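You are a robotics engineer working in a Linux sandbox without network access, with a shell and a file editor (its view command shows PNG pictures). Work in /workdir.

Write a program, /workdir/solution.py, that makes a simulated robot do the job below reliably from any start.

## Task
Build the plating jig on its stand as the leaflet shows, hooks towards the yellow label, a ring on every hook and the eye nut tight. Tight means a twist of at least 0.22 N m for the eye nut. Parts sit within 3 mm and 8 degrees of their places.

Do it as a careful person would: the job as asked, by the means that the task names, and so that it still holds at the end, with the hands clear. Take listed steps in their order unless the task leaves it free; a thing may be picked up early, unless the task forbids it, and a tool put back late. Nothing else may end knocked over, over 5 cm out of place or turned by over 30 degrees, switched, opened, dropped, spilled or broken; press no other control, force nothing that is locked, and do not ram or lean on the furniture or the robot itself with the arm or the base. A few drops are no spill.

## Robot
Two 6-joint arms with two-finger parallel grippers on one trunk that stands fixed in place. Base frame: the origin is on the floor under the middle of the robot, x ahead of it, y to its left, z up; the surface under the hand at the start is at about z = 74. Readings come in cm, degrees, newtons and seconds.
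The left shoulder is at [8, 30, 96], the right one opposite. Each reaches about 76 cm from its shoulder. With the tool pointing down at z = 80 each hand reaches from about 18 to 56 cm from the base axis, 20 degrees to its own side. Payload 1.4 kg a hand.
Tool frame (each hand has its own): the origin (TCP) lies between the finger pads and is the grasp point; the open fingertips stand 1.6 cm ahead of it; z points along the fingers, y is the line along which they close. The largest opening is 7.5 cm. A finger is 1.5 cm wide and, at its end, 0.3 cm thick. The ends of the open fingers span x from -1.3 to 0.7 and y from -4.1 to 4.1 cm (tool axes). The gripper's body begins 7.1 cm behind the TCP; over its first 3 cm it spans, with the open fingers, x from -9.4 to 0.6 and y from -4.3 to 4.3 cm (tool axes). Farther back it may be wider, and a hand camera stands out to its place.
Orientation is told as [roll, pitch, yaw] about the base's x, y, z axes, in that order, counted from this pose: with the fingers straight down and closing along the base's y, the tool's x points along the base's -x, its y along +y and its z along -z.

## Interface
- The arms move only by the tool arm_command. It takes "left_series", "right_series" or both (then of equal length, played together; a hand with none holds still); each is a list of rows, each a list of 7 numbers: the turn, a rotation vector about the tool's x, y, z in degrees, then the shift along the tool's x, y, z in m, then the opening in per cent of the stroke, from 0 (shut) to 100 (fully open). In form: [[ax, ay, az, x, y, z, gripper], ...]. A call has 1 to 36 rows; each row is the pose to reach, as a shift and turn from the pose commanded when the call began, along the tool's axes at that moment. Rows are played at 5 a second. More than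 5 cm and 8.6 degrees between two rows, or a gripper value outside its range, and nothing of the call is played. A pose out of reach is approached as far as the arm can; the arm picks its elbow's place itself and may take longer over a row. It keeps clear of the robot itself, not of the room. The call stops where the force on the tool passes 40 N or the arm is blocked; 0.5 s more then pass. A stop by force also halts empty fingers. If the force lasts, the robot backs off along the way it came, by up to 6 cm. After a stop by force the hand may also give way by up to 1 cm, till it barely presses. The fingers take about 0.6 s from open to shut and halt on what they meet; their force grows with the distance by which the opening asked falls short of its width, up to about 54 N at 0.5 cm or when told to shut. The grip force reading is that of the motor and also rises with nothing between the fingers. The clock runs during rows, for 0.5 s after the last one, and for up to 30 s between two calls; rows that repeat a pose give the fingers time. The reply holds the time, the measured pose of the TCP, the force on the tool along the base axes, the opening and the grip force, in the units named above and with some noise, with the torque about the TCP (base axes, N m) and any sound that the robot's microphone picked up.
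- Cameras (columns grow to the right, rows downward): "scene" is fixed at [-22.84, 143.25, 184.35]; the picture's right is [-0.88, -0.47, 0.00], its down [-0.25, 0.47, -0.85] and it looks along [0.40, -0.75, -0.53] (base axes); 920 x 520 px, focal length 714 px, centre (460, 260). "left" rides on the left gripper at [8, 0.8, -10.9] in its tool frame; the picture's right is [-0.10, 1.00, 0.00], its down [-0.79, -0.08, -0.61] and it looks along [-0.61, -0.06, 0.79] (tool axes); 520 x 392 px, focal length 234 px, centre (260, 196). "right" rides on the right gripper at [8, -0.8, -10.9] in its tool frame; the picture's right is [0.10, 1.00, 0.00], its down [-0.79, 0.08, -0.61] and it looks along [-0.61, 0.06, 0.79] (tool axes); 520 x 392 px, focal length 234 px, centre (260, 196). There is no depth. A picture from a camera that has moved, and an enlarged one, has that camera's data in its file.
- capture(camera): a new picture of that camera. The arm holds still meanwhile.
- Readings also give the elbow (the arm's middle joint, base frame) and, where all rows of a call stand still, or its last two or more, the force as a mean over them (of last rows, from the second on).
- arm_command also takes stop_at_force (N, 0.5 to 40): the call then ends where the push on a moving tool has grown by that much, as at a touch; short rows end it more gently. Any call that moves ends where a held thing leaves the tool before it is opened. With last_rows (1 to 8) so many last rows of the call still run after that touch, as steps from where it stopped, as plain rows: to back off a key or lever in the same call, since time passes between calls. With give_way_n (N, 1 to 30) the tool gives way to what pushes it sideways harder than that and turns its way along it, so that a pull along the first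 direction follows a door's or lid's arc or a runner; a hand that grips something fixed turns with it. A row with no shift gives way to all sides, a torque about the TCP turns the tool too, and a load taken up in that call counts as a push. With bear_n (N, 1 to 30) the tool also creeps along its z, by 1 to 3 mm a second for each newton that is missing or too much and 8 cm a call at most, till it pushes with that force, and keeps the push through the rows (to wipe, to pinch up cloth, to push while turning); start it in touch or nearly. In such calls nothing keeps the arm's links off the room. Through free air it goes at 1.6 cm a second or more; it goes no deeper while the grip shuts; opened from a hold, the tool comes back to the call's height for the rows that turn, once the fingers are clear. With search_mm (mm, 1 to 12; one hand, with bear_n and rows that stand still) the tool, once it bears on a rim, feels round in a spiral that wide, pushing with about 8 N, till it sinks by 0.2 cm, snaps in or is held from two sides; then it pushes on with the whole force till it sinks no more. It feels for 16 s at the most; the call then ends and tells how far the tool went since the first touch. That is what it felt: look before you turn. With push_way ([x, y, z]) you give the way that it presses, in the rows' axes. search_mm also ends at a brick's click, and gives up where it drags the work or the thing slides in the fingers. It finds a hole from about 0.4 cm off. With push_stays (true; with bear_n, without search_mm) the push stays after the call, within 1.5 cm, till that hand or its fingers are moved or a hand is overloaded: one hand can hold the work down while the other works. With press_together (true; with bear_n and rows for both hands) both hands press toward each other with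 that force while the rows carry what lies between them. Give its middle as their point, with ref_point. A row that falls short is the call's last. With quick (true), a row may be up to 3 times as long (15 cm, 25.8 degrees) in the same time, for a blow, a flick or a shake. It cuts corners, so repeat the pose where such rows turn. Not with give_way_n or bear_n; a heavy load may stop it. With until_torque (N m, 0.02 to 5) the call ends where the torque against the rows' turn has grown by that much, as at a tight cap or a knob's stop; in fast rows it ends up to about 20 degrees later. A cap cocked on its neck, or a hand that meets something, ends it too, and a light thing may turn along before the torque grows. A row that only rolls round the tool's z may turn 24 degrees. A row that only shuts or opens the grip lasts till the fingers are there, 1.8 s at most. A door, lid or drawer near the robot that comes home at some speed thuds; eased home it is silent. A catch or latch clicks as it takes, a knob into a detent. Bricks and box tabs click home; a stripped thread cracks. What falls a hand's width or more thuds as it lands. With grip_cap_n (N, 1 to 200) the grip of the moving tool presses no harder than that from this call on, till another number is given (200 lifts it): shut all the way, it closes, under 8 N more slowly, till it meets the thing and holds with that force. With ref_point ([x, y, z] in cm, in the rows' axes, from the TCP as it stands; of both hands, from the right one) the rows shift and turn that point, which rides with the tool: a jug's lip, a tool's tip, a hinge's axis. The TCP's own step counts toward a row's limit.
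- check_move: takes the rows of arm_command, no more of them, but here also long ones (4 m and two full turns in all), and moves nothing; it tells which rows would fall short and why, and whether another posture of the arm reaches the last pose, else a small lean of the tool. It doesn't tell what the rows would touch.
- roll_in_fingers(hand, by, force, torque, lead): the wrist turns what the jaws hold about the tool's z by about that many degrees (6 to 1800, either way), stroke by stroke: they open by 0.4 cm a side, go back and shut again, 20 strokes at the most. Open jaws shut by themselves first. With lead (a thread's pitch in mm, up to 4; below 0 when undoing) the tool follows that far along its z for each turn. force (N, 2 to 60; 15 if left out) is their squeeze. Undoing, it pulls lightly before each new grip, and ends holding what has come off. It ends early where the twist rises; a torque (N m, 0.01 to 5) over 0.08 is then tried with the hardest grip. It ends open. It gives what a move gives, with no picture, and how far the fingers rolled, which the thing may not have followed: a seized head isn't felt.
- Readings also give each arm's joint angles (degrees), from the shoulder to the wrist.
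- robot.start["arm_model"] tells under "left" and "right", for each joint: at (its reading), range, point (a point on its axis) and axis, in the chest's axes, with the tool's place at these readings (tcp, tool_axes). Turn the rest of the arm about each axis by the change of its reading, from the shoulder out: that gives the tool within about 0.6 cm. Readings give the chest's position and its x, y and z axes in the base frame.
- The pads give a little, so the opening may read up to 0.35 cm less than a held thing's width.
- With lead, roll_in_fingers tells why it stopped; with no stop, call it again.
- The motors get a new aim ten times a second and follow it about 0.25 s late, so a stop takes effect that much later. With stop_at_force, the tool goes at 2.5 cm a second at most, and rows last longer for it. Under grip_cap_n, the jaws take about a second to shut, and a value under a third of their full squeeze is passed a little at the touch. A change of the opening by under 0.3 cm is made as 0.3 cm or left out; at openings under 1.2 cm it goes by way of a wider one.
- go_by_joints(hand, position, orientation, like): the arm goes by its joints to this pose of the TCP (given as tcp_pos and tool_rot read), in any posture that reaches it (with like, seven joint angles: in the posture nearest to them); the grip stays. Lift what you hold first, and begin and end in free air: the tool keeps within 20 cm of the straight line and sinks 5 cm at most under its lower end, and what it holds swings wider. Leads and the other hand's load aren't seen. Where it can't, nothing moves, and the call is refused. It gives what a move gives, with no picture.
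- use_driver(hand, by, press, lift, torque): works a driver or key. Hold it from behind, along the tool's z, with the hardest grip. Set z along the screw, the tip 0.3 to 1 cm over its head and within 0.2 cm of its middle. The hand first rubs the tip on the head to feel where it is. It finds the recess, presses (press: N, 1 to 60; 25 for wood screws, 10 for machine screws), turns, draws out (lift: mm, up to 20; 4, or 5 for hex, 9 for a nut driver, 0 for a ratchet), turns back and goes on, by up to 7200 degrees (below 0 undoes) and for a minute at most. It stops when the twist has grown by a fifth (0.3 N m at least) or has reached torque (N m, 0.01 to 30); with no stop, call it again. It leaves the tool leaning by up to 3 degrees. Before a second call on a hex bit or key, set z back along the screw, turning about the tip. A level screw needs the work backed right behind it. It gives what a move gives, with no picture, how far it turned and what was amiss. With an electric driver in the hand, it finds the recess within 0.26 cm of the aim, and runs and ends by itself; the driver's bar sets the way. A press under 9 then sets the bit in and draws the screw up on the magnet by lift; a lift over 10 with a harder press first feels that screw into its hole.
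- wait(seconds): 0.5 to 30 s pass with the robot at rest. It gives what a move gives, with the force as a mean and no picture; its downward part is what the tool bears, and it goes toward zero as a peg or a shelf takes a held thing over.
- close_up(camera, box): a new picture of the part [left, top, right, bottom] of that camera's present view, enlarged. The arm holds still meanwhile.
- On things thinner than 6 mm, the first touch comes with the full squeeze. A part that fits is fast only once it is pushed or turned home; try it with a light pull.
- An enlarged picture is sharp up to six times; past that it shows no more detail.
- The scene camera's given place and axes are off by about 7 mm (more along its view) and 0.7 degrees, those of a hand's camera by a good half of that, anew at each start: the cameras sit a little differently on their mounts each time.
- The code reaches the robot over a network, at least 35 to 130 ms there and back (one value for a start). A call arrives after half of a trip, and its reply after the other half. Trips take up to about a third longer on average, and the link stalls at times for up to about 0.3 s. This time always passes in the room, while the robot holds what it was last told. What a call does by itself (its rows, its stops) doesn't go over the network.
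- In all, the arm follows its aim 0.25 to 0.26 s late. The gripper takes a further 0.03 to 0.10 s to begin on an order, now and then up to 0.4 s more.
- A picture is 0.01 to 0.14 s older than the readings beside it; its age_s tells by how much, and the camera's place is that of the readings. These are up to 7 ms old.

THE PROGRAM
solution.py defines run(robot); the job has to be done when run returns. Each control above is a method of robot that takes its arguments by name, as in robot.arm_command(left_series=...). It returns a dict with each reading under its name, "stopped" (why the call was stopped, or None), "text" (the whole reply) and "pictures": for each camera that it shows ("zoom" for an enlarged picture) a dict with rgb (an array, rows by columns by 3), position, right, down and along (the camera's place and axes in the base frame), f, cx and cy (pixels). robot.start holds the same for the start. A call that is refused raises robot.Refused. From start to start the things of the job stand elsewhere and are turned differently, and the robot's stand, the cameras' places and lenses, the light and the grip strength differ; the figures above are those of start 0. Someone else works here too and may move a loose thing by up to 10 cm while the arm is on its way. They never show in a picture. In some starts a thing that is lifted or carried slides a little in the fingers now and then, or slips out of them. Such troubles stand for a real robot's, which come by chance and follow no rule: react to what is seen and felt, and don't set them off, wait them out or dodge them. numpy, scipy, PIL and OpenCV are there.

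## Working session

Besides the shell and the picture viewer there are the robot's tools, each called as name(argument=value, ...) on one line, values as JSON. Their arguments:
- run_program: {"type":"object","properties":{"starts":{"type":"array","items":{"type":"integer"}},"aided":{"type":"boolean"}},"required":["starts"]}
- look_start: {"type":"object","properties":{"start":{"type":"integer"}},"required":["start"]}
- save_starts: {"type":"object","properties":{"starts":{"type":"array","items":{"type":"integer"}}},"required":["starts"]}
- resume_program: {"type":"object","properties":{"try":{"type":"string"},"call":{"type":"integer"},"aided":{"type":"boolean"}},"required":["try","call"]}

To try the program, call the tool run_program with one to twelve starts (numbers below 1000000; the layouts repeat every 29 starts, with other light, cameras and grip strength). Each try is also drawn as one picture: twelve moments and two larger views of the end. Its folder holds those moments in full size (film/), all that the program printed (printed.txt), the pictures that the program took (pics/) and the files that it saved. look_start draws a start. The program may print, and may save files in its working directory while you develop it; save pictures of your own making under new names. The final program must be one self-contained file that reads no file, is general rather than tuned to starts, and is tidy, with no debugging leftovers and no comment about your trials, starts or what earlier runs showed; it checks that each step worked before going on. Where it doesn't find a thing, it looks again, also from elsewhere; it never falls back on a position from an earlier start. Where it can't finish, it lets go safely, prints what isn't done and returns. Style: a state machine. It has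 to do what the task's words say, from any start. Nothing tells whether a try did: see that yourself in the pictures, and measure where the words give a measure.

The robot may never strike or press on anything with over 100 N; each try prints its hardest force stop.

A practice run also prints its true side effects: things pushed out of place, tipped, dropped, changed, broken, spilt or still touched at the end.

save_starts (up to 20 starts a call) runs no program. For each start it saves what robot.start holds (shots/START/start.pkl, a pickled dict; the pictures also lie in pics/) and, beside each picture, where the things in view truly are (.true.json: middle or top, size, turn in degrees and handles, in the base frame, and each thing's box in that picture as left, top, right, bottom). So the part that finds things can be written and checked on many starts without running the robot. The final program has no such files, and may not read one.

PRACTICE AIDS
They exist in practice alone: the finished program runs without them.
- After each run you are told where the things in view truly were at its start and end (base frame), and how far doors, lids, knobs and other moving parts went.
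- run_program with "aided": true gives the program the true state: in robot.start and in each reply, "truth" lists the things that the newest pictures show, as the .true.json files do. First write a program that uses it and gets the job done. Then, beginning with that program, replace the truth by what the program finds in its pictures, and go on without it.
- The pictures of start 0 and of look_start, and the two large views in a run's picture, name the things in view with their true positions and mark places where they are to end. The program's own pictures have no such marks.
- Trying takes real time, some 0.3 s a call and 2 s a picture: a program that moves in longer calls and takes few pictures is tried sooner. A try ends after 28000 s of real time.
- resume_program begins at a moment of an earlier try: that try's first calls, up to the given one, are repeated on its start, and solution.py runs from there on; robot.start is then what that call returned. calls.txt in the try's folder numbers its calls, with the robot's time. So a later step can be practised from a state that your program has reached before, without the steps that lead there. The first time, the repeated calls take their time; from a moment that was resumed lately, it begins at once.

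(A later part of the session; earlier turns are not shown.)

```bash
cd /workdir; wc -l src/*; cat mk.sh; cat src/a_head.py; cat src/b_shapes.py
```

```text
   174 src/a_head.py
   209 src/b_shapes.py
   452 src/c_vision.py
   228 src/d_hand.py
   480 src/e_bench.py
   329 src/f_plan.py
   579 src/g_job.py
  2451 total
#!/bin/bash
cd /workdir; cat src/*.py "$@" > solution.py; python -c "import ast;ast.parse(open('solution.py').read())"
"""Builds the plating jig: tubes, hook bars, rings, washer and eye nut, in the leaflet's order.

One Kalman filter holds the arms' calibration, the cameras' mounts and the pose of every thing; it is fed by
fitting the things' outlines to pictures. A sampling planner picks hand, grasp and path for each part, and a
state machine takes each part from "find" to "check". Lengths are in cm, angles in degrees unless noted.
"""
import itertools
import math
from collections import Counter, namedtuple
from functools import lru_cache, partial

import cv2
import numpy as np
from scipy.optimize import linear_sum_assignment
from scipy.sparse.csgraph import shortest_path
from scipy.spatial import ConvexHull
from scipy.spatial.distance import cdist
from scipy.spatial.transform import Rotation

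TABLE = 74.0
SIDES = {"left": 1.0, "right": -1.0}
RANDOM = np.random.default_rng(0)


class Trouble(Exception):
    """A step did not work out; the state machine decides what comes next."""


# ---------------------------------------------------------------- poses

def unit(v):
    v = np.asarray(v, float)
    return v / (np.linalg.norm(v, axis=-1, keepdims=True) + 1e-12)


def rotation(vector):
    """Rotation matrix of a rotation vector in radians."""
    return cv2.Rodrigues(np.asarray(vector, float))[0]


def rotation_vector(R):
    axis = np.array([R[2, 1] - R[1, 2], R[0, 2] - R[2, 0], R[1, 0] - R[0, 1]]) / 2
    sine, cosine = np.linalg.norm(axis), (np.trace(R) - 1) / 2
    if sine < 1e-6:
        return axis if cosine > 0 else cv2.Rodrigues(np.ascontiguousarray(R))[0].ravel()
    return axis * math.atan2(sine, cosine) / sine


def turn(axis, degrees):
    """Pose (or stack of poses) turned about the x, y or z axis."""
    a = np.radians(np.asarray(degrees, float))
    T = np.zeros(a.shape + (4, 4))
    k = "xyz".index(axis)
    i, j = (k + 1) % 3, (k + 2) % 3
    T[..., k, k] = T[..., 3, 3] = 1
    T[..., i, i] = T[..., j, j] = np.cos(a)
    T[..., j, i] = np.sin(a)
    T[..., i, j] = -np.sin(a)
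    return T


def shift(x=0.0, y=0.0, z=0.0):
    """Pose (or stack of poses) shifted from the origin."""
    p = np.stack(np.broadcast_arrays(x, y, z), -1)
    T = np.tile(np.eye(4), p.shape[:-1] + (1, 1))
    T[..., :3, 3] = p
    return T


def pose(R, p):
    T = np.eye(4)
    T[:3, :3], T[:3, 3] = R, p
    return T


def inverse(T):
    return np.linalg.inv(T)


def carry(T, points):
    """Points of a frame, seen from its parent."""
    return np.asarray(points, float) @ np.swapaxes(T[..., :3, :3], -1, -2) + (
        T[:3, 3] if T.ndim == 2 else T[..., None, :3, 3])


def nudge(step):
    """Pose of a small step: three shifts and a rotation vector in radians."""
    return pose(rotation(step[3:]), step[:3])


def step_of(T):
    return np.r_[T[:3, 3], rotation_vector(T[:3, :3])]


def apart(A, B):
    """Distance and angle between two poses."""
    step = step_of(inverse(A) @ B)
    return np.linalg.norm(step[:3]), math.degrees(np.linalg.norm(step[3:]))


def spread(*sigmas):
    """Covariance of a pose from standard deviations: (shift, angle) or three shifts and three angles."""
    s = np.repeat(np.array(sigmas, float), 6 // len(sigmas))
    return np.diag(np.r_[s[:3], np.radians(s[3:])] ** 2)


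def ramp(x, low, high):
    return np.clip((x - low) / (high - low), 0, 1)


def azimuth_of(v):
    return math.degrees(math.atan2(v[1], v[0]))


DOWN = turn("y", 180)


def pointing(azimuth, pitch, roll=0.0):
    """Tool orientation: fingers raised by pitch from straight down, towards the azimuth."""
    return turn("z", azimuth) @ turn("y", -np.asarray(pitch)) @ DOWN @ turn("z", roll)


# ---------------------------------------------------------------- the arms' kinematics

LIMITS = np.array([[-148, 173], [-88, 118], [2, 175], [-88, 88], [2, 178], [-118, 118]], float)
UPPER_ARM, FOREARM, FOREARM_RISE, WRIST, HAND, HAND_OFFSET, SHOULDER = 26.4, 24.5, 6.0, 7.4, 16.63, 4.4, 2.0
JOINT_AXES = (2, 1, 1, 1, 0, 2)


def links(sign, q):
    """Frames of the six joints and of the tool, from the arm's base; sign is 1 on the left."""
    q = np.asarray(q, float)
    base = turn("z", -sign * q[..., 0])
    shoulder = base @ shift(SHOULDER) @ turn("y", q[..., 1])
    elbow = shoulder @ shift(z=UPPER_ARM) @ turn("y", q[..., 2] - 90)
    wrist = elbow @ shift(FOREARM, 0, FOREARM_RISE) @ turn("y", q[..., 3] - 90)
    swing = wrist @ shift(z=-WRIST) @ turn("x", sign * (q[..., 4] - 90))
    roll = swing @ turn("z", sign * q[..., 5])
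    return base, shoulder, elbow, wrist, swing, roll, roll @ shift(-HAND_OFFSET, 0, -HAND) @ DOWN


def moments(sign, q, weights):
    """Joint torques in N m that hold up some weights: each a link's number, a point on it, and newtons."""
    frames, torques = links(sign, q), np.zeros(np.shape(q))
    for link, point, newtons in weights:
        place = (frames[link] @ [*point, 1])[..., :3]
        for k, T in enumerate(frames[:min(link + 1, 6)]):
            torques[..., k] += np.cross(T[..., :3, JOINT_AXES[k]], place - T[..., :3, 3])[..., 2] * newtons / 100
    return torques * [-sign, 1, 1, 1, sign, sign]


def joints_for(sign, T):
    """Joint angles for tool poses in the arm's base, and how many degrees they have to spare."""
    R = T[..., :3, :3]
    V = T[..., :3, 3] - R @ [HAND_OFFSET, 0, HAND]
    azimuth = np.degrees(np.arctan2(V[..., 1], V[..., 0]))
    level = turn("z", -azimuth)[..., :3, :3] @ R
    pitch = np.arctan2(-level[..., 0, 2], -level[..., 2, 2])
    swing = np.degrees(np.arcsin(np.clip(level[..., 1, 2], -1, 1)))
    out = np.hypot(V[..., 0], V[..., 1]) - SHOULDER + WRIST * np.sin(pitch)
    up = V[..., 2] + WRIST * np.cos(pitch)
    fore = math.hypot(FOREARM, FOREARM_RISE)
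    cosine = (out ** 2 + up ** 2 - UPPER_ARM ** 2 - fore ** 2) / (2 * UPPER_ARM * fore)
    bend = np.arccos(np.clip(cosine, -1, 1))
    shoulder = np.degrees(np.arctan2(out, up) - np.arctan2(fore * np.sin(bend), UPPER_ARM + fore * np.cos(bend)))
    elbow = np.degrees(bend + math.atan2(FOREARM_RISE, FOREARM))
    wrist = (np.degrees(pitch) - shoulder - elbow) % 360 - 180
    rest = (turn("x", -swing) @ turn("y", -np.degrees(pitch)))[..., :3, :3] @ level @ DOWN[:3, :3]
    roll = np.degrees(np.arctan2(rest[..., 1, 0], rest[..., 0, 0]))
    q = np.stack([-sign * azimuth, shoulder, elbow, wrist, 90 + sign * swing, sign * roll], -1)
    spare = np.minimum(q - LIMITS[:, 0], LIMITS[:, 1] - q)
    spare[..., 2] = np.minimum(spare[..., 2], (np.degrees(bend) - 14) / 2 - 100 * np.maximum(cosine - 1, 0))
    spare[..., 4] -= 8
    return q, spare.min(-1)


# ---------------------------------------------------------------- shapes of the things

def block(xs, ys, zs):
    return np.array([[x, y, z] for x in xs for y in ys for z in zs], float)


def circle(radius, count, z=0.0):
    a = np.arange(count) * 2 * math.pi / count
    return np.c_[radius * np.cos(a), radius * np.sin(a), np.full(count, z)]


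def drum(radius, low, high, count=32):
    return np.vstack([circle(radius, count, low), circle(radius, count, high)])


def upright_circle(radius, z=0.0):
    return circle(radius, 48)[:, [2, 0, 1]] + [0, 0, z]


def rounded_triangle(side, radius):
    """Centre line of a triangle in the y-z plane, apex up, about its centroid."""
    points = []
    for corner in (90, 210, 330):
        centre = side / math.sqrt(3) * np.array([math.cos(math.radians(corner)), math.sin(math.radians(corner))])
        arc = np.radians(corner + np.linspace(-60, 60, 5))
        points += list(centre + radius * np.c_[np.cos(arc), np.sin(arc)])
        ahead = np.array([math.cos(math.radians(corner + 150)), math.sin(math.radians(corner + 150))])
        points += list(points[-1] + np.arange(1, 12)[:, None] / 12 * side * ahead)
    return np.c_[np.zeros(len(points)), points]


class Shape:
    """Painted convex pieces and at most one closed wire.

    slim is half the width of its thinnest telling part; rough is how far its outline may be misjudged.
    """

    def __init__(self, pieces=(), wire=None, slim=0.5, rough=0.02):
        self.pieces, self.wire, self.slim, self.rough = pieces, wire, slim, rough
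        self.paints = np.array([paint for _, paint in pieces] + ([wire[2]] if wire else []))
        self.planes, self.first = np.zeros((0, 4)), []
        self.ends, self.faces, self.owner = np.zeros((0, 2, 3)), np.zeros((0, 2, 4)), np.zeros(0, int)
        for index, (points, _) in enumerate(pieces):
            hull = ConvexHull(points)
            self.first.append(len(self.planes))
            self.planes = np.vstack([self.planes, np.unique(hull.equations.round(5) + 0.0, axis=0)])
            creases = [(np.delete(corners, k), [face, other])
                       for face, (corners, others) in enumerate(zip(hull.simplices, hull.neighbors))
                       for k, other in enumerate(others)
                       if other > face and hull.equations[face, :3] @ hull.equations[other, :3] < 0.9999]
            self.ends = np.vstack([self.ends, [points[corners] for corners, _ in creases]])
            self.faces = np.vstack([self.faces, [hull.equations[pair] for _, pair in creases]])
            self.owner = np.r_[self.owner, [index] * len(creases)]
        self.boxes = np.array([[points.min(0), points.max(0)] for points, _ in pieces]
                              + ([[wire[0].min(0) - wire[1], wire[0].max(0) + wire[1]]] if wire else []))
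        self.corners = block(*np.array([self.boxes[:, 0].min(0), self.boxes[:, 1].max(0)]).T)
        self.middle = self.corners.mean(0)
        self.radius = np.linalg.norm(self.corners[0] - self.middle)

    def depths(self, eye, rays):
        """How far along each ray each part is met; infinite for a miss."""
        found = []
        if self.first:
            slope = rays @ self.planes[:, :3].T
            t = -(self.planes[:, :3] @ eye + self.planes[:, 3]) / np.where(np.abs(slope) < 1e-9, 1e-9, slope)
            enter = np.maximum.reduceat(np.where(slope < 0, t, -np.inf), self.first, 1)
            leave = np.minimum.reduceat(np.where(slope >= 0, t, np.inf), self.first, 1)
            found.append(np.where((enter < leave) & (enter > 0), enter, np.inf))
        if self.wire:
            line, length = self.wire[0] - eye, np.linalg.norm(rays, axis=1, keepdims=True)
            along = rays / length @ line.T
            hit = ((line ** 2).sum(1) - along ** 2 < self.wire[1] ** 2) & (along > 0)
            found.append(np.where(hit, along, np.inf).min(1, keepdims=True) / length)
        return np.hstack(found)

    def distance(self, points):
        """Distance of points from the shape, never overstated; negative inside."""
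        beyond = np.maximum(self.boxes[:, 0] - points[:, None], points[:, None] - self.boxes[:, 1])
        distance = np.linalg.norm(np.maximum(beyond, 0), axis=2) + np.minimum(beyond.max(2), 0)
        if self.first:
            faces = np.maximum.reduceat(points @ self.planes[:, :3].T + self.planes[:, 3], self.first, 1)
            distance[:, :len(self.first)] = np.maximum(distance[:, :len(self.first)], faces)
        if self.wire:
            distance[:, -1] = cdist(points, self.wire[0]).min(1) - self.wire[1]
        return distance.min(1)

    def rim(self, eye):
        """The outline as seen from the eye: its segments, their outward directions and their parts."""
        facing = self.faces[..., :3] @ eye + self.faces[..., 3] > 0
        on_rim = facing[:, 0] != facing[:, 1]
        ends, outward, owner = self.ends[on_rim], self.faces[on_rim, :, :3].sum(1), self.owner[on_rim]
        if self.wire:
            line = np.stack([self.wire[0], np.roll(self.wire[0], 1, 0)], 1)
            across = unit(np.cross(line[:, 1] - line[:, 0], line[:, 0] - eye))
            for side in (across, -across):
                ends = np.vstack([ends, line + self.wire[1] * side[:, None]])
                outward, owner = np.vstack([outward, side]), np.r_[owner, [len(self.first)] * len(line)]
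        return ends, outward, owner


PLATE_TOP, POST_TOP, STUD_FOOT, STUD_TOP = 1.6, 24.0, 24.4, 26.2
TUBE_LENGTH, HUB_HEIGHT, WASHER_HEIGHT, EYE_CENTRE = 6.0, 1.6, 0.5, 3.55
HOOK_PLACES = (-12.0, -4.0, 4.0, 12.0)
HOOK_PROFILE = ((-0.5, 1.04), (-1.59, 1.04), (-2.18, 0.42), (-2.88, 0.42), (-3.68, 1.28))
DIP_X, DIP_Z = -2.53, 0.42
SLOT_PITCH, ROW_PITCH, RACK_FLOOR, RACK_TOP = 4.2, 7.8, 0.9, 2.1


def bar_pieces():
    section = [(x * a, 0.74 + z * b) for x, z in ((0.52, 0.54), (0.45, 0.61)) for a in (1, -1) for b in (1, -1)]
    pieces = [(block((-1.4, 1.4), (-1.4, 1.4), (0, HUB_HEIGHT)), "green")]
    pieces += [(np.array([(x, sign * y, z) for x, z in section for y in (1.4, 13.0)]), "green") for sign in (1, -1)]
    for place in HOOK_PLACES:
        for stretch in zip(HOOK_PROFILE, HOOK_PROFILE[1:]):
            corners = [(x, place + y, z - down) for x, z in stretch for y in (-0.28, 0.28) for down in (0, 0.27)]
            pieces.append((np.array(corners), "mirror"))
    return pieces


def rack_pieces():
    pieces = [(block((-8.6, 8.6), (-11.9, 11.9), (0, RACK_FLOOR)), "wood")]
    for slot in (np.arange(4) - 1.5) * SLOT_PITCH:
        pieces += [(block((slot + side * 0.35, slot + side * 0.85), (-11.4, 11.4), (RACK_FLOOR, RACK_TOP)), "wood")
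                   for side in (1, -1)]
    return pieces


@lru_cache(maxsize=None)
def hand_shape(opening):
    """Fingers and gripper body in the tool's frame."""
    pieces = [(block((-9.4, 0.6), (-4.5, 4.5), (-9.0, -7.1)), "gripper"),
              (drum(3.0, -19.0, -9.0, 8) - [HAND_OFFSET, 0, 0], "gripper")]
    stations = ((1.6, -0.55, 0.0, 0.22), (-1.5, -3.3, 0.0, 0.72), (-5.7, -7.0, 0.35, 2.7))
    for sign in (1, -1):
        for pair, paint in ((stations[:2], "finger"), (stations[1:], "gripper")):
            pieces.append((np.array([(x, sign * (opening / 2 + y), z) for z, back, inner, outer in pair
                                     for x in (back, 0.62) for y in (inner, outer)]), paint))
        pieces.append((block((-9.4, 0.62), sign * (opening / 2 + np.array([0.35, 2.7])), (-7.1, -5.7)), "gripper"))
    return Shape(pieces, slim=0.6)


SHAPES = {
    "stand": Shape([(block((-6, 6), (-8.5, 8.5), (0, PLATE_TOP)), "grey"),
                    (np.vstack([block((-0.6, 0.6), (-0.6, 0.6), (PLATE_TOP, POST_TOP)),
                                block((-0.4, 0.4), (-0.4, 0.4), (STUD_FOOT,))]), "copper"),
                    (np.vstack([drum(0.36, STUD_FOOT, STUD_TOP - 0.2, 16), circle(0.31, 16, STUD_TOP)]), "copper")],
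                   slim=0.6),
    "rack": Shape(rack_pieces()),
    "leaflet": Shape([(carry(turn("y", 30), block((0, 0.2), (-21, 21), (0, 30.7))), "paper")], slim=3.0, rough=0.3),
    "tube": Shape([(drum(1.4, -TUBE_LENGTH / 2, TUBE_LENGTH / 2), "yellow")], slim=1.0),
    "bar": Shape(bar_pieces(), slim=0.5),
    "washer": Shape([(drum(1.4, -WASHER_HEIGHT / 2, WASHER_HEIGHT / 2), "copper")], slim=0.4),
    "nut": Shape([(drum(1.2, 0, 1.4), "copper")]
                 + [(block((-0.25, 0.25), (0.58 * sign, 1.12 * sign), (1.4, 2.4)), "copper") for sign in (1, -1)],
                 wire=(upright_circle(1.35, EYE_CENTRE), 0.35, "copper"), slim=0.35),
    "large ring": Shape(wire=(upright_circle(2.2), 0.245, "steel"), slim=0.2, rough=0.03),
    "triangle ring": Shape(wire=(rounded_triangle(3.06, 0.66), 0.21, "steel"), slim=0.2, rough=0.03),
    "small ring": Shape(wire=(upright_circle(1.55), 0.21, "brass"), slim=0.2, rough=0.03),
}
RING_KINDS = ("large ring", "triangle ring", "small ring")
RING_SLOTS = [(kind, shift((slot - 1.5) * SLOT_PITCH, (1 - row) * ROW_PITCH, RACK_FLOOR - SHAPES[kind].corners[0, 2]))
              for row, kind in enumerate(RING_KINDS) for slot in range(4)]
LINK_SHAPES = {1: Shape([(block((-3, 3), (-3.3, 3.3), (-3, UPPER_ARM + 3)), "robot")]),
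               2: Shape([(block((-3, FOREARM + 3), (-3.3, 3.3), (0, FOREARM_RISE + 3)), "robot")]),
               3: Shape([(block((-3, 7), (-3.3, 3.3), (-WRIST - 3, 3)), "robot")])}
POST = Shape(SHAPES["stand"].pieces[1:])
CAMERA = Shape([(block((7, 10.5), (-2.5, 2.5), (-13.6, -10.2)), "robot"),
                (block((0, 7), (-1, 1), (-13, -11)), "robot")])
CHEST = Shape([(block((-20, 9), (-45, 45), (-16, -5)), "robot")])
FOG = Shape([(block((0, 60), (-70, 70), (0, 27)), "unknown")])
MIST = Shape([(block((18, 100), (-70, 110), (0, 7)), "unknown")])


@lru_cache(maxsize=None)
def hand_balls(sign):
    """Balls that fill the shut hand, in the tool's frame: centre, radius, extra room wanted, and way of opening."""
    rows = ((1.45, (-0.45, 0.45), 0.12, 0.17, 0), (0.7, (-1.1, -0.35, 0.38), 0.18, 0.22, 0),
            (-0.3, (-1.9, -0.8, 0.3), 0.27, 0.3, 0), (-1.5, (-2.9, -1.3, 0.25), 0.37, 0.4, 0.1),
            (-3.0, (-4.0, -2.0, -0.1), 0.8, 0.7, 0.1), (-4.7, (-5.2, -2.8, -0.4), 1.25, 1.0, 0.2),
            (-6.4, (-8.2, -5.4, -2.8, -0.5), 1.5, 1.2, 0.2))
    balls = [(x, side * y, z, radius, room, side) for z, xs, y, radius, room in rows for x in xs for side in (1, -1)]
    balls += [(x, y, -8.05, 1.1, 0.2, 0) for x in (-8.5, -5.8, -3.0, -0.4) for y in (-3.5, -1.75, 0, 1.75, 3.5)]
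    balls += [(-HAND_OFFSET, 0, -11.5, 3.3, 0.5, 0), (-HAND_OFFSET, 0, -HAND, 3.8, 0.8, 0), (2, 0, -12, 0.9, 0.3, 0),
              (5, 0, -12, 0.9, 0.3, 0), (8.8, 0.8 * sign, -11.9, 1.7, 0.2, 0)]
    return np.array(balls)


ARM_BALLS = {1: np.array([(0, 0, z, 4.2, 1.0) for z in (14, 20, UPPER_ARM)]),
             2: np.array([(x, 0, FOREARM_RISE, 3.8, 1.0) for x in (4, 9, 14, 19, FOREARM)]),
             3: np.array([(4, 0, -WRIST, 3.3, 1.0)])}


@lru_cache(maxsize=None)
def load_balls(kind):
    """Balls that fill a carried thing, in its own frame."""
    if kind == "bar":
        balls = [(0, y, 0.75, 0.7) for y in np.linspace(-12.4, 12.4, 19)] + [(0, 0, 0.8, 0.8)]
        balls += [(x, y, 0.7, 0.65) for y in HOOK_PLACES for x in (-1.8, -3.1)]
    elif kind == "tube":
        balls = [(0, 0, z, 1.4) for z in (-1.6, 0, 1.6)]
    elif kind == "nut":
        balls = [(0, 0, 1.2, 1.2), (0, 0, EYE_CENTRE, 1.7)]
    elif kind == "washer":
        balls = [(*point, 0.25) for point in circle(1.15, 8)]
    else:
        balls = [(*point, SHAPES[kind].wire[1]) for point in SHAPES[kind].wire[0][::3]]
    return np.c_[balls, np.zeros((len(balls), 2))]
```

```bash
cd /workdir; cat src/c_vision.py
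```

```text
# ---------------------------------------------------------------- pictures

WOOD = np.array([0.21, 0.33, 5.05])
SHINY, DIRECTIONS = ("steel", "brass", "mirror"), 16
PAINTS = {
    "green": lambda red, warm, light: ramp(-red, 0.05, 0.35),
    "yellow": lambda red, warm, light: ramp(warm - 1.5 * red, 0.25, 0.6) * ramp(red, -0.1, 0),
    "copper": lambda red, warm, light: ramp(red, 0.29, 0.43) * ramp(warm - 1.5 * red, 0.35, 0.15),
    "grey": lambda red, warm, light: ramp(warm, 0.25, 0.1) * ramp(red, -0.25, -0.12),
    "finger": lambda red, warm, light: ramp(warm, 0.3, 0.15) * ramp(light, 4.9, 4.4),
    "paper": lambda red, warm, light: ramp(warm, 0.22, 0.12) * ramp(red, -0.12, -0.05) * ramp(light, 4.9, 5.15),
    "steel": lambda red, warm, light: ramp(warm + red, 0.6, 0.3) * ramp(red, -0.25, -0.12),
    "brass": lambda red, warm, light: ramp(warm, 0.55, 0.85),
    "table": lambda red, warm, light: ramp(abs(red - 0.22), 0.16, 0.1) * ramp(abs(warm - 0.38), 0.24, 0.16),
}


class View:
    """One picture, with the frame of its camera and the camera's colour cast."""

    def __init__(self, picture, frame, cast):
        self.rgb, self.frame, self.cast = picture["rgb"].astype(np.float32), frame, cast
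        self.focal, self.centre = picture["f"], np.array([picture["cx"], picture["cy"]])
        self.size = np.array(self.rgb.shape[1::-1])
        self.maps = {}
        self.refresh()

    def refresh(self):
        self.camera = self.frame.world()
        self.eye = self.camera[:3, 3]

    def local(self, points):
        return (points - self.eye) @ self.camera[:3, :3]

    def project(self, points):
        local = self.local(points)
        return self.centre + self.focal * local[..., :2] / np.maximum(local[..., 2:], 0.5)

    def rays(self, pixels):
        flat = (pixels - self.centre) / self.focal
        return np.concatenate([flat, np.ones(flat.shape[:-1] + (1,))], -1) @ self.camera[:3, :3].T

    def on_level(self, pixels, z):
        rays = self.rays(pixels)
        return self.eye + rays * (z - self.eye[2]) / np.minimum(rays[..., 2:], -1e-3)

    def inside(self, pixels, border=4):
        return np.all((pixels > border) & (pixels < self.size - border), -1)

    def colour(self, rgb):
        """Redness, warmth and lightness, with the camera's cast taken out."""
        r, g, b = np.moveaxis(np.log(rgb + 6), -1, 0)
        return r - g - self.cast[0], g - b - self.cast[1], (r + g + b) / 3 - self.cast[2]

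    def paint_map(self, paint, blur=0):
        if (paint, blur) not in self.maps:
            if blur:
                self.maps[paint, blur] = cv2.GaussianBlur(self.paint_map(paint), (0, 0), blur / 2)
            else:
                self.maps[paint, blur] = PAINTS[paint](*self.colour(self.rgb)).astype(np.float32)
        return self.maps[paint, blur]

    def edge_maps(self):
        """Sharp edges of any colour: their strength, their direction, and the distance to them by direction."""
        if "edges" not in self.maps:
            down, right = np.gradient(cv2.GaussianBlur(np.sqrt(self.rgb + 6), (0, 0), 0.8), axis=(0, 1))
            slope = np.sqrt((down ** 2 + right ** 2).sum(2))
            angle = np.arctan2(2 * (down * right).sum(2), (right ** 2 - down ** 2).sum(2)) / 2
            grid, across = np.dstack(np.indices(slope.shape)[::-1]) + 0.5, np.dstack([np.cos(angle), np.sin(angle)])
            beside = [[lookup(slope, grid + k * way * across) for way in (1, -1)] for k in (1, 3)]
            strength = (slope - np.mean(beside[1], 0)) / (0.025 + 0.6 * np.percentile(slope, 30))
            crest = (slope >= np.max(beside[0], 0)) & (strength > 1) & (slope > 1.3 * np.min(beside[1], 0))
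            distances = [cv2.distanceTransform(np.uint8(~(crest & (np.cos(2 * (angle - way)) > 0.84))), cv2.DIST_L2, 3)
                         for way in np.arange(DIRECTIONS) * math.pi / DIRECTIONS]
            self.maps["edges"] = strength, angle, np.array(distances)
        return self.maps["edges"]

    def edge_distance(self, pixels, normals):
        """Distance in pixels to the nearest sharp edge that has about this normal."""
        way = np.round(np.arctan2(normals[..., 1], normals[..., 0]) * DIRECTIONS / math.pi).astype(int) % DIRECTIONS
        column, row = np.moveaxis(np.clip(pixels, 0, self.size - 1).astype(int), -1, 0)
        return self.edge_maps()[2][way, row, column]

    def slopes(self, points, normals, origin):
        """How the points move along their normals in the picture, per step of their thing about the origin."""
        local = self.local(points)
        gradient = np.c_[normals, -(normals * local[:, :2]).sum(1) / local[:, 2]] * self.focal / local[:, 2:]
        gradient = gradient @ self.camera[:3, :3].T
        return np.c_[gradient, np.cross(points - origin, gradient)]


def lookup(image, pixels):
    pixels = (pixels - 0.5).astype(np.float32)
    return cv2.remap(image, pixels[..., 0], pixels[..., 1], cv2.INTER_LINEAR, borderMode=cv2.BORDER_REPLICATE)


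def colour_cast(view):
    """How many samples of the table's wood show, and the camera's cast that they give."""
    pixels = view.project(block(np.arange(28, 62.0), np.arange(-25, 60.0), (TABLE,)))
    pixels = pixels[view.inside(pixels)]
    if len(pixels) < 300:
        return 0, view.cast
    red, warm, light = view.colour(lookup(view.rgb, pixels[None])[0])
    wood = (red > 0.08) & (red < 0.5) & (warm > 0.15) & (warm < 0.7) & (light > 4.2)
    if wood.sum() < 200:
        return 0, view.cast
    return wood.sum(), np.median([red[wood], warm[wood], light[wood]], 1) - WOOD + view.cast


def first_hits(view, pixels, shape, T):
    """Depth at which each pixel's ray meets each part of a shape."""
    rays, to_middle = view.rays(pixels), carry(T, shape.middle) - view.eye
    near = np.linalg.norm(np.cross(unit(rays), to_middle), axis=1) < shape.radius
    depths = np.full((len(pixels), len(shape.paints)), np.inf)
    if near.any():
        depths[near] = shape.depths((view.eye - T[:3, 3]) @ T[:3, :3], rays[near] @ T[:3, :3])
    return depths


def outline(view, shape, T, others, gap=6.0):
    """Points of a shape's outline that should show in the picture, their picture normals and their paints."""
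    ends, outward, owner = shape.rim((view.eye - T[:3, 3]) @ T[:3, :3])
    ends, outward = carry(T, ends), outward @ T[:3, :3].T
    pixels = view.project(ends)
    lengths = np.linalg.norm(np.diff(np.clip(pixels, -view.size, 2 * view.size), axis=1)[:, 0], axis=1)
    enlarged = view.focal > 20 * view.local(ends[:, 0])[:, 2]
    lengths *= np.isin(shape.paints[owner], list(PAINTS)) | (shape.paints[owner] == "mirror") & enlarged
    counts = np.diff(np.r_[0, np.round(np.cumsum(np.minimum(lengths / gap, 120)))]).astype(int)
    which = np.repeat(np.arange(len(counts)), counts)
    share = (np.arange(len(which)) - (np.cumsum(counts) - counts)[which] + 0.5) / counts[which]
    along = ends[which, 1] - ends[which, 0]
    points = ends[which, 0] + along * share[:, None]
    shown = view.inside(view.project(points)) & (view.local(points)[:, 2] > 2)
    which, along, points = which[shown], along[shown], points[shown]
    pixels, depth, owner = view.project(points), view.local(points)[:, 2:], owner[which]
    normals = unit(view.project(points + along * 1e-3) - pixels)[:, ::-1] * [-1, 1]
    normals *= np.sign(((view.project(points + 1e-3 * outward[which]) - pixels) * normals).sum(1))[:, None]
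    paints, count = shape.paints[owner], len(points)
    probes = np.vstack([pixels - 1.5 * normals, pixels + 3.0 * normals])
    clear = np.ones(count, bool)
    for index, (other, place) in enumerate([(shape, T)] + others):
        hits = first_hits(view, probes, other, place)
        if index == 0:
            hits[np.arange(count), owner] = np.inf
        alike = np.isfinite(hits[count:]) & (paints[:, None] == other.paints)
        clear &= ~((np.minimum(hits[:count], hits[count:]) < depth - 0.1) | alike).any(1)
    return points[clear], normals[clear], paints[clear]


def find_edges(view, pixels, normals, paints, reach):
    """Where along each normal its paint ends, and how clearly."""
    offsets = np.arange(-reach - 4, reach + 5.0)
    line = pixels[:, None] + offsets[:, None] * normals[:, None]
    tangents = normals[:, None, ::-1] * [-1, 1]
    rgb = sum(lookup(view.rgb, line + k * tangents) for k in (-1, 0, 1)) / 3
    colour, painted = view.colour(rgb), np.zeros(rgb.shape[:2])
    for paint in set(paints):
        painted[paints == paint] = PAINTS[paint](*colour)[paints == paint]

    def mean_at(values, *places):
        return sum(values[:, k:k + 2 * reach + 1] for k in places) / len(places)

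    jump = np.linalg.norm(mean_at(rgb, 3) - mean_at(rgb, 5), axis=2)
    score = (mean_at(painted, 1, 2, 3) - mean_at(painted, 5, 6, 7)) * (0.6 + 0.4 * ramp(jump, 0, 60))
    places, rows = np.arange(-reach, reach + 1), np.arange(len(pixels))
    best = np.argmax(score * (1 - 0.4 * (places / (reach + 1)) ** 2), 1)
    near = rgb[rows[:, None], best[:, None] + np.arange(9)]
    change = np.maximum((-np.diff(near, axis=1) * (near[:, :2] - near[:, 7:]).mean(1)[:, None]).sum(2), 0)
    change[:, [0, -1]] = 0
    change = np.maximum(change - 0.3 * change.max(1, keepdims=True), 0)
    return places[best] + change @ (np.arange(8) - 3.5) / (change.sum(1) + 1e-9), score[rows, best]


def find_sharp_edges(view, pixels, normals, reach):
    """Where along each normal a sharp edge crosses it, and how clearly; for metal, which mirrors any colour."""
    strength, angle, _ = view.edge_maps()
    offsets, rows = np.arange(-reach - 1, reach + 2.0), np.arange(len(pixels))
    line, tangents = pixels[:, None] + offsets[:, None] * normals[:, None], normals[:, None, ::-1] * [-1, 1]
    facing = np.arctan2(normals[:, 1:], normals[:, :1])
    profile = sum(lookup(strength, line + k * tangents) for k in (-1.5, 0, 1.5)) / 3
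    square = lookup(np.cos(2 * angle), line) * np.cos(2 * facing) + lookup(np.sin(2 * angle), line) * np.sin(2 * facing)
    before, here, after = profile[:, :-2], profile[:, 1:-1], profile[:, 2:]
    score = ramp(here, 0.3, 3.0) * ramp(square[:, 1:-1], 0.5, 0.8) * (here >= np.maximum(before, after))
    best = np.argmax(score * (1 - 0.6 * (offsets[1:-1] / (reach + 1)) ** 2), 1)
    peak = (after - before) / np.maximum(2 * (2 * here - before - after), 1e-6)
    return offsets[best + 1] + np.clip(peak[rows, best], -0.5, 0.5), score[rows, best]


def stepped(T, step, origin):
    """T after a step in world axes about the origin."""
    R = rotation(step[3:])
    return pose(R, origin - R @ origin + step[:3]) @ T


def paint_rater(view, points, normals, paints, origin):
    """Rates steps of an outline by the paint inside it against the paint outside."""
    def rate(steps, scale):
        pixels = view.project(points + steps[:, None, :3] + np.cross(steps[:, None, 3:], points - origin))
        score = np.zeros(len(steps))
        for paint in set(paints):
            image, k = view.paint_map(paint, 2 ** int(math.log2(scale))), paints == paint
            inner, outer = (lookup(image, pixels[:, k] + sign * scale * normals[k]) for sign in (-1, 1))
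            score += (inner - outer).sum(1) / len(points)
        return score
    return rate


def wire_rater(view, shape, T, others):
    """Rates steps of a shiny wire by the sharp edges along both its sides, and a little by its paint."""
    line, thickness, paint = shape.wire
    line = line @ T[:3, :3].T
    grid = block(*(np.arange(3.0, size, 6) for size in view.size), (0,))[:, :2]
    near = np.linalg.norm(np.cross(unit(view.rays(grid)), T[:3, 3] - view.eye), axis=1) < shape.radius
    nearest = np.full(len(grid), 1e3)
    for other, place in others:
        nearest[near] = np.minimum(nearest[near], first_hits(view, grid[near], other, place).min(1))
    nearest = cv2.erode(nearest.reshape(-1, len(set(grid[:, 1]))).T.astype(np.float32), np.ones((2, 2)))

    def rate(steps, scale):
        points = line @ np.swapaxes(Rotation.from_rotvec(steps[:, 3:]).as_matrix(), 1, 2) + steps[:, None, :3] + T[:3, 3]
        pixels, depth = view.project(points), view.local(points)[..., 2]
        along = np.roll(pixels, 1, 1) - np.roll(pixels, -1, 1)
        normals, half = unit(along)[..., ::-1] * [-1, 1], (thickness * view.focal / np.maximum(depth, 2))[..., None]
        weights, image, score = np.sqrt(np.linalg.norm(along, axis=2)), view.paint_map(paint, 2), 0
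        for side in (normals, -normals):
            rim = pixels + half * side
            fits = 1 / (1 + (view.edge_distance(rim, normals) / scale) ** 2)
            fits += 0.3 * (lookup(image, pixels + 0.5 * half * side) - lookup(image, rim + (1.5 + scale) * side))
            shown = view.inside(rim) & (lookup(nearest, rim / 6) > depth - 0.3)
            score += (np.where(shown, fits, 0.55) * weights).sum(1) / weights.sum(1)
        return score
    return rate


def coarse_step(view, shape, T, others, prior):
    """Random search, within the prior, for the step that lays the outline on its borders in the picture."""
    origin = T[:3, 3]
    points, normals, paints = outline(view, shape, T, others)
    picked = RANDOM.permutation(np.flatnonzero(paints != "mirror"))[:90]
    if len(picked) < 8:
        return np.zeros(6)
    points, normals, paints = points[picked], normals[picked], paints[picked]
    root = np.linalg.cholesky(prior)
    slopes = view.slopes(points, normals, origin) @ root
    stiffness = slopes.T @ slopes / len(points)
    doubt = math.sqrt(np.trace(stiffness))
    if doubt < 1.0:
        return np.zeros(6)
    slim = shape.slim * view.focal / np.median(view.local(points)[:, 2])
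    scale, kept = max(min(doubt / 1.5, slim), 1.5), 12
    if shape.pieces:
        rate = paint_rater(view, points, normals, paints, origin)
    else:
        rate, scale, kept = wire_rater(view, shape, T, others), min(scale, 4.0), 30
    tries = RANDOM.normal(size=(int(np.clip(400 * doubt / scale, 400, 2000)), 6)) * 1.3
    tries[0] = 0
    for _ in range(4 + int(math.log2(scale))):
        best = tries[np.argsort(0.008 * (tries ** 2).sum(1) - rate(tries @ root.T, scale))[:kept]]
        jitter = np.linalg.cholesky(np.linalg.inv(3 * np.eye(6) + stiffness / (0.7 * scale) ** 2))
        tries = np.vstack([best, np.repeat(best, 20, 0) + RANDOM.normal(size=(20 * kept, 6)) @ jitter.T])
        scale = max(scale * 0.6, 1.5)
    return root @ best[0]


class Fit:
    """A shape's outline fitted to a picture, starting from a pose T with a prior on steps about its origin."""

    def __init__(self, view, shape, T, others, prior):
        origin, self.quality, self.count, self.surprise = T[:3, 3], 0.0, 0, 0.0
        self.step, self.pose = coarse_step(view, shape, T, others, prior), T
        certainty = np.linalg.inv(prior)
        for reach in (5, 3, 2) if shape.pieces else (3, 3, 2):
            place = stepped(T, self.step, origin)
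            points, normals, paints = outline(view, shape, place, others, 5.0)
            self.count = len(points)
            if self.count < 10:
                return
            pixels, shiny, (offsets, score) = view.project(points), np.isin(paints, SHINY), np.zeros((2, self.count))
            if shiny.any():
                offsets[shiny], score[shiny] = find_sharp_edges(view, pixels[shiny], normals[shiny], reach)
            if not shiny.all():
                offsets[~shiny], score[~shiny] = find_edges(view, pixels[~shiny], normals[~shiny], paints[~shiny], reach)
            slopes = np.c_[view.slopes(points, normals, place[:3, 3]), np.ones(self.count)]
            noise = np.hypot(0.4, shape.rough * view.focal / view.local(points)[:, 2])
            base = np.zeros((7, 7))
            base[:6, :6], base[6, 6] = certainty, 1 / (0.7 * np.median(noise)) ** 2
            change = np.zeros(7)
            for _ in range(4):
                miss = offsets - slopes @ change
                trust = (score > 0.2) / (1 + (miss / np.maximum(0.5 * reach, 1.5 * noise)) ** 2) ** 2
                weights = trust / noise ** 2 * min(1.0, 30 / (trust.sum() + 1e-9))
                total = base + slopes.T @ (slopes * weights[:, None])
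                change = np.linalg.solve(total, slopes.T @ (weights * offsets) - base @ np.r_[self.step, 0])
            self.step = np.r_[self.step[:3] + change[:3],
                              rotation_vector(rotation(change[3:6]) @ rotation(self.step[3:]))]
        total = np.linalg.inv(np.linalg.inv(total)[:6, :6])
        self.pose, self.information, self.pull = stepped(T, self.step, origin), total - certainty, total @ self.step
        self.quality = np.mean((score > 0.2) & (np.abs(offsets - slopes @ change) < np.maximum(1.2, 1.5 * noise)))
        self.surprise = self.step @ certainty @ self.step


# ---------------------------------------------------------------- what is believed about the poses

def skew(v):
    return np.array([[0, -v[2], v[1]], [v[2], 0, -v[0]], [-v[1], v[0], 0]])


class Belief:
    """Covariance of the errors of all frames, six numbers each."""

    def __init__(self):
        self.frames, self.covariance = [], np.zeros((0, 0))

    def enrol(self, frame):
        frame.slots = slice(len(self.covariance), len(self.covariance) + 6)
        self.frames.append(frame)
        self.covariance = np.pad(self.covariance, (0, 6))

    def snapshot(self):
        return self.covariance.copy(), [(frame, dict(vars(frame))) for frame in self.frames]

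    def restore(self, snapshot):
        self.covariance, self.frames = snapshot[0], [frame for frame, _ in snapshot[1]]
        for frame, state in snapshot[1]:
            vars(frame).update(state)

    def reset(self, frame, doubt):
        self.covariance[frame.slots] = self.covariance[:, frame.slots] = 0
        self.loosen(frame, doubt)

    def loosen(self, frame, doubt):
        self.covariance[frame.slots, frame.slots] += doubt

    def fade(self, frame, keep, doubt):
        """Lets a frame's offset fade towards zero and its covariance towards the given one."""
        frame.T = nudge(keep * step_of(frame.T))
        self.covariance[frame.slots] *= keep
        self.covariance[:, frame.slots] *= keep
        self.loosen(frame, doubt * (1 - keep ** 2))

    def relative(self, frame, reference, origin):
        """How the errors move a frame against another, about the origin, and the covariance of that."""
        effect = frame.effect(origin) - reference.effect(origin)
        return effect, effect @ self.covariance @ effect.T + spread(0.01, 0.02)

    def absorb(self, frame, camera, fit):
        """Takes in a fit of a frame's pose against a camera."""
        T = frame.world()
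        effect, prior = self.relative(frame, camera, T[:3, 3])
        posterior = np.linalg.inv(np.linalg.inv(prior) + fit.information)
        wanted = inverse(camera.world()) @ stepped(T, posterior @ fit.pull, T[:3, 3])
        gain = self.covariance @ effect.T @ np.linalg.inv(prior)
        self.covariance -= gain @ (prior - posterior) @ gain.T
        self.covariance = (self.covariance + self.covariance.T) / 2
        for _ in range(2 if np.linalg.norm(fit.step[3:]) > 0.02 else 1):
            goal, now = camera.world() @ wanted, frame.world()
            errors = gain @ np.r_[goal[:3, 3] - now[:3, 3], rotation_vector(goal[:3, :3] @ now[:3, :3].T)]
            for each in self.frames:
                each.correct(errors[each.slots])


class Frame:
    """An uncertain pose on a parent frame; None is the world."""

    kind = "hand"

    def __init__(self, belief, parent, T, doubt):
        self.belief = belief
        belief.enrol(self)
        self.put(parent, T, doubt)

    def put(self, parent, T, doubt):
        self.parent, self.T = parent, T
        self.belief.reset(self, doubt)

    def world(self):
        return self.T if self.parent is None else self.parent.world() @ self.T

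    def correct(self, errors):
        self.T = self.T @ nudge(errors)

    def own_effect(self, origin):
        T = self.world()
        R = T[:3, :3]
        return np.block([[R, skew(T[:3, 3] - origin) @ R], [np.zeros((3, 3)), R]])

    def effect(self, origin):
        """This frame's step about the origin, in world axes, per error of every frame."""
        effect = np.zeros((6, len(self.belief.covariance))) if self.parent is None else self.parent.effect(origin)
        effect[:, self.slots] = self.own_effect(origin)
        return effect


class Linkage(Frame):
    """An arm from its base to its tool; its errors are the offsets of the joint readings."""

    def __init__(self, belief, base, sign, reading):
        self.sign, self.offsets = sign, np.zeros(6)
        super().__init__(belief, base, np.eye(4), np.diag(np.radians([1.5, 1.0, 1.5, 2.0, 2.5, 3.0]) ** 2))
        self.read(reading)

    def read(self, reading):
        self.reading = reading
        self.links = links(self.sign, reading + self.offsets)
        self.T = self.links[-1]

    def correct(self, errors):
        self.offsets = self.offsets + np.degrees(errors)
        self.read(self.reading)

    def own_effect(self, origin):
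        base, senses = self.parent.world(), (-self.sign, 1, 1, 1, self.sign, self.sign)
        columns = []
        for link, axis, sense in zip(self.links, JOINT_AXES, senses):
            T = base @ link
            columns.append(np.r_[np.cross(T[:3, 3] - origin, T[:3, axis]), T[:3, axis]] * sense)
        return np.array(columns).T


class Thing(Frame):
    """A frame with a shape. Its slack tells how far it may have moved on its parent since it was last seen."""

    def __init__(self, belief, kind, parent, T, doubt):
        self.kind, self.shape, self.last_fit, self.tries = kind, SHAPES[kind], None, Counter()
        super().__init__(belief, parent, T, doubt)

    def put(self, parent, T, doubt, slack=None):
        super().put(parent, T, doubt)
        self.slack = doubt if slack is None else slack
        self.lost = self.sought = self.guessed = self.propped = False

    def lose(self, last_seen):
        self.put(None, last_seen, spread(1.0, 10.0))
        self.lost = True

    def support(self):
        return "table" if self.parent is None else self.parent.kind

    def stir(self, share):
        self.belief.loosen(self, self.slack * share ** 2)

    def corners(self):
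        return carry(self.world(), self.shape.corners)


def in_own_axes(doubt, T):
    """A covariance of steps in a parent's frame, as one of steps of the thing at T."""
    back = T[:3, :3].T
    adjoint = np.block([[back, -back @ skew(T[:3, 3])], [np.zeros((3, 3)), back]])
    return adjoint @ doubt @ adjoint.T
```

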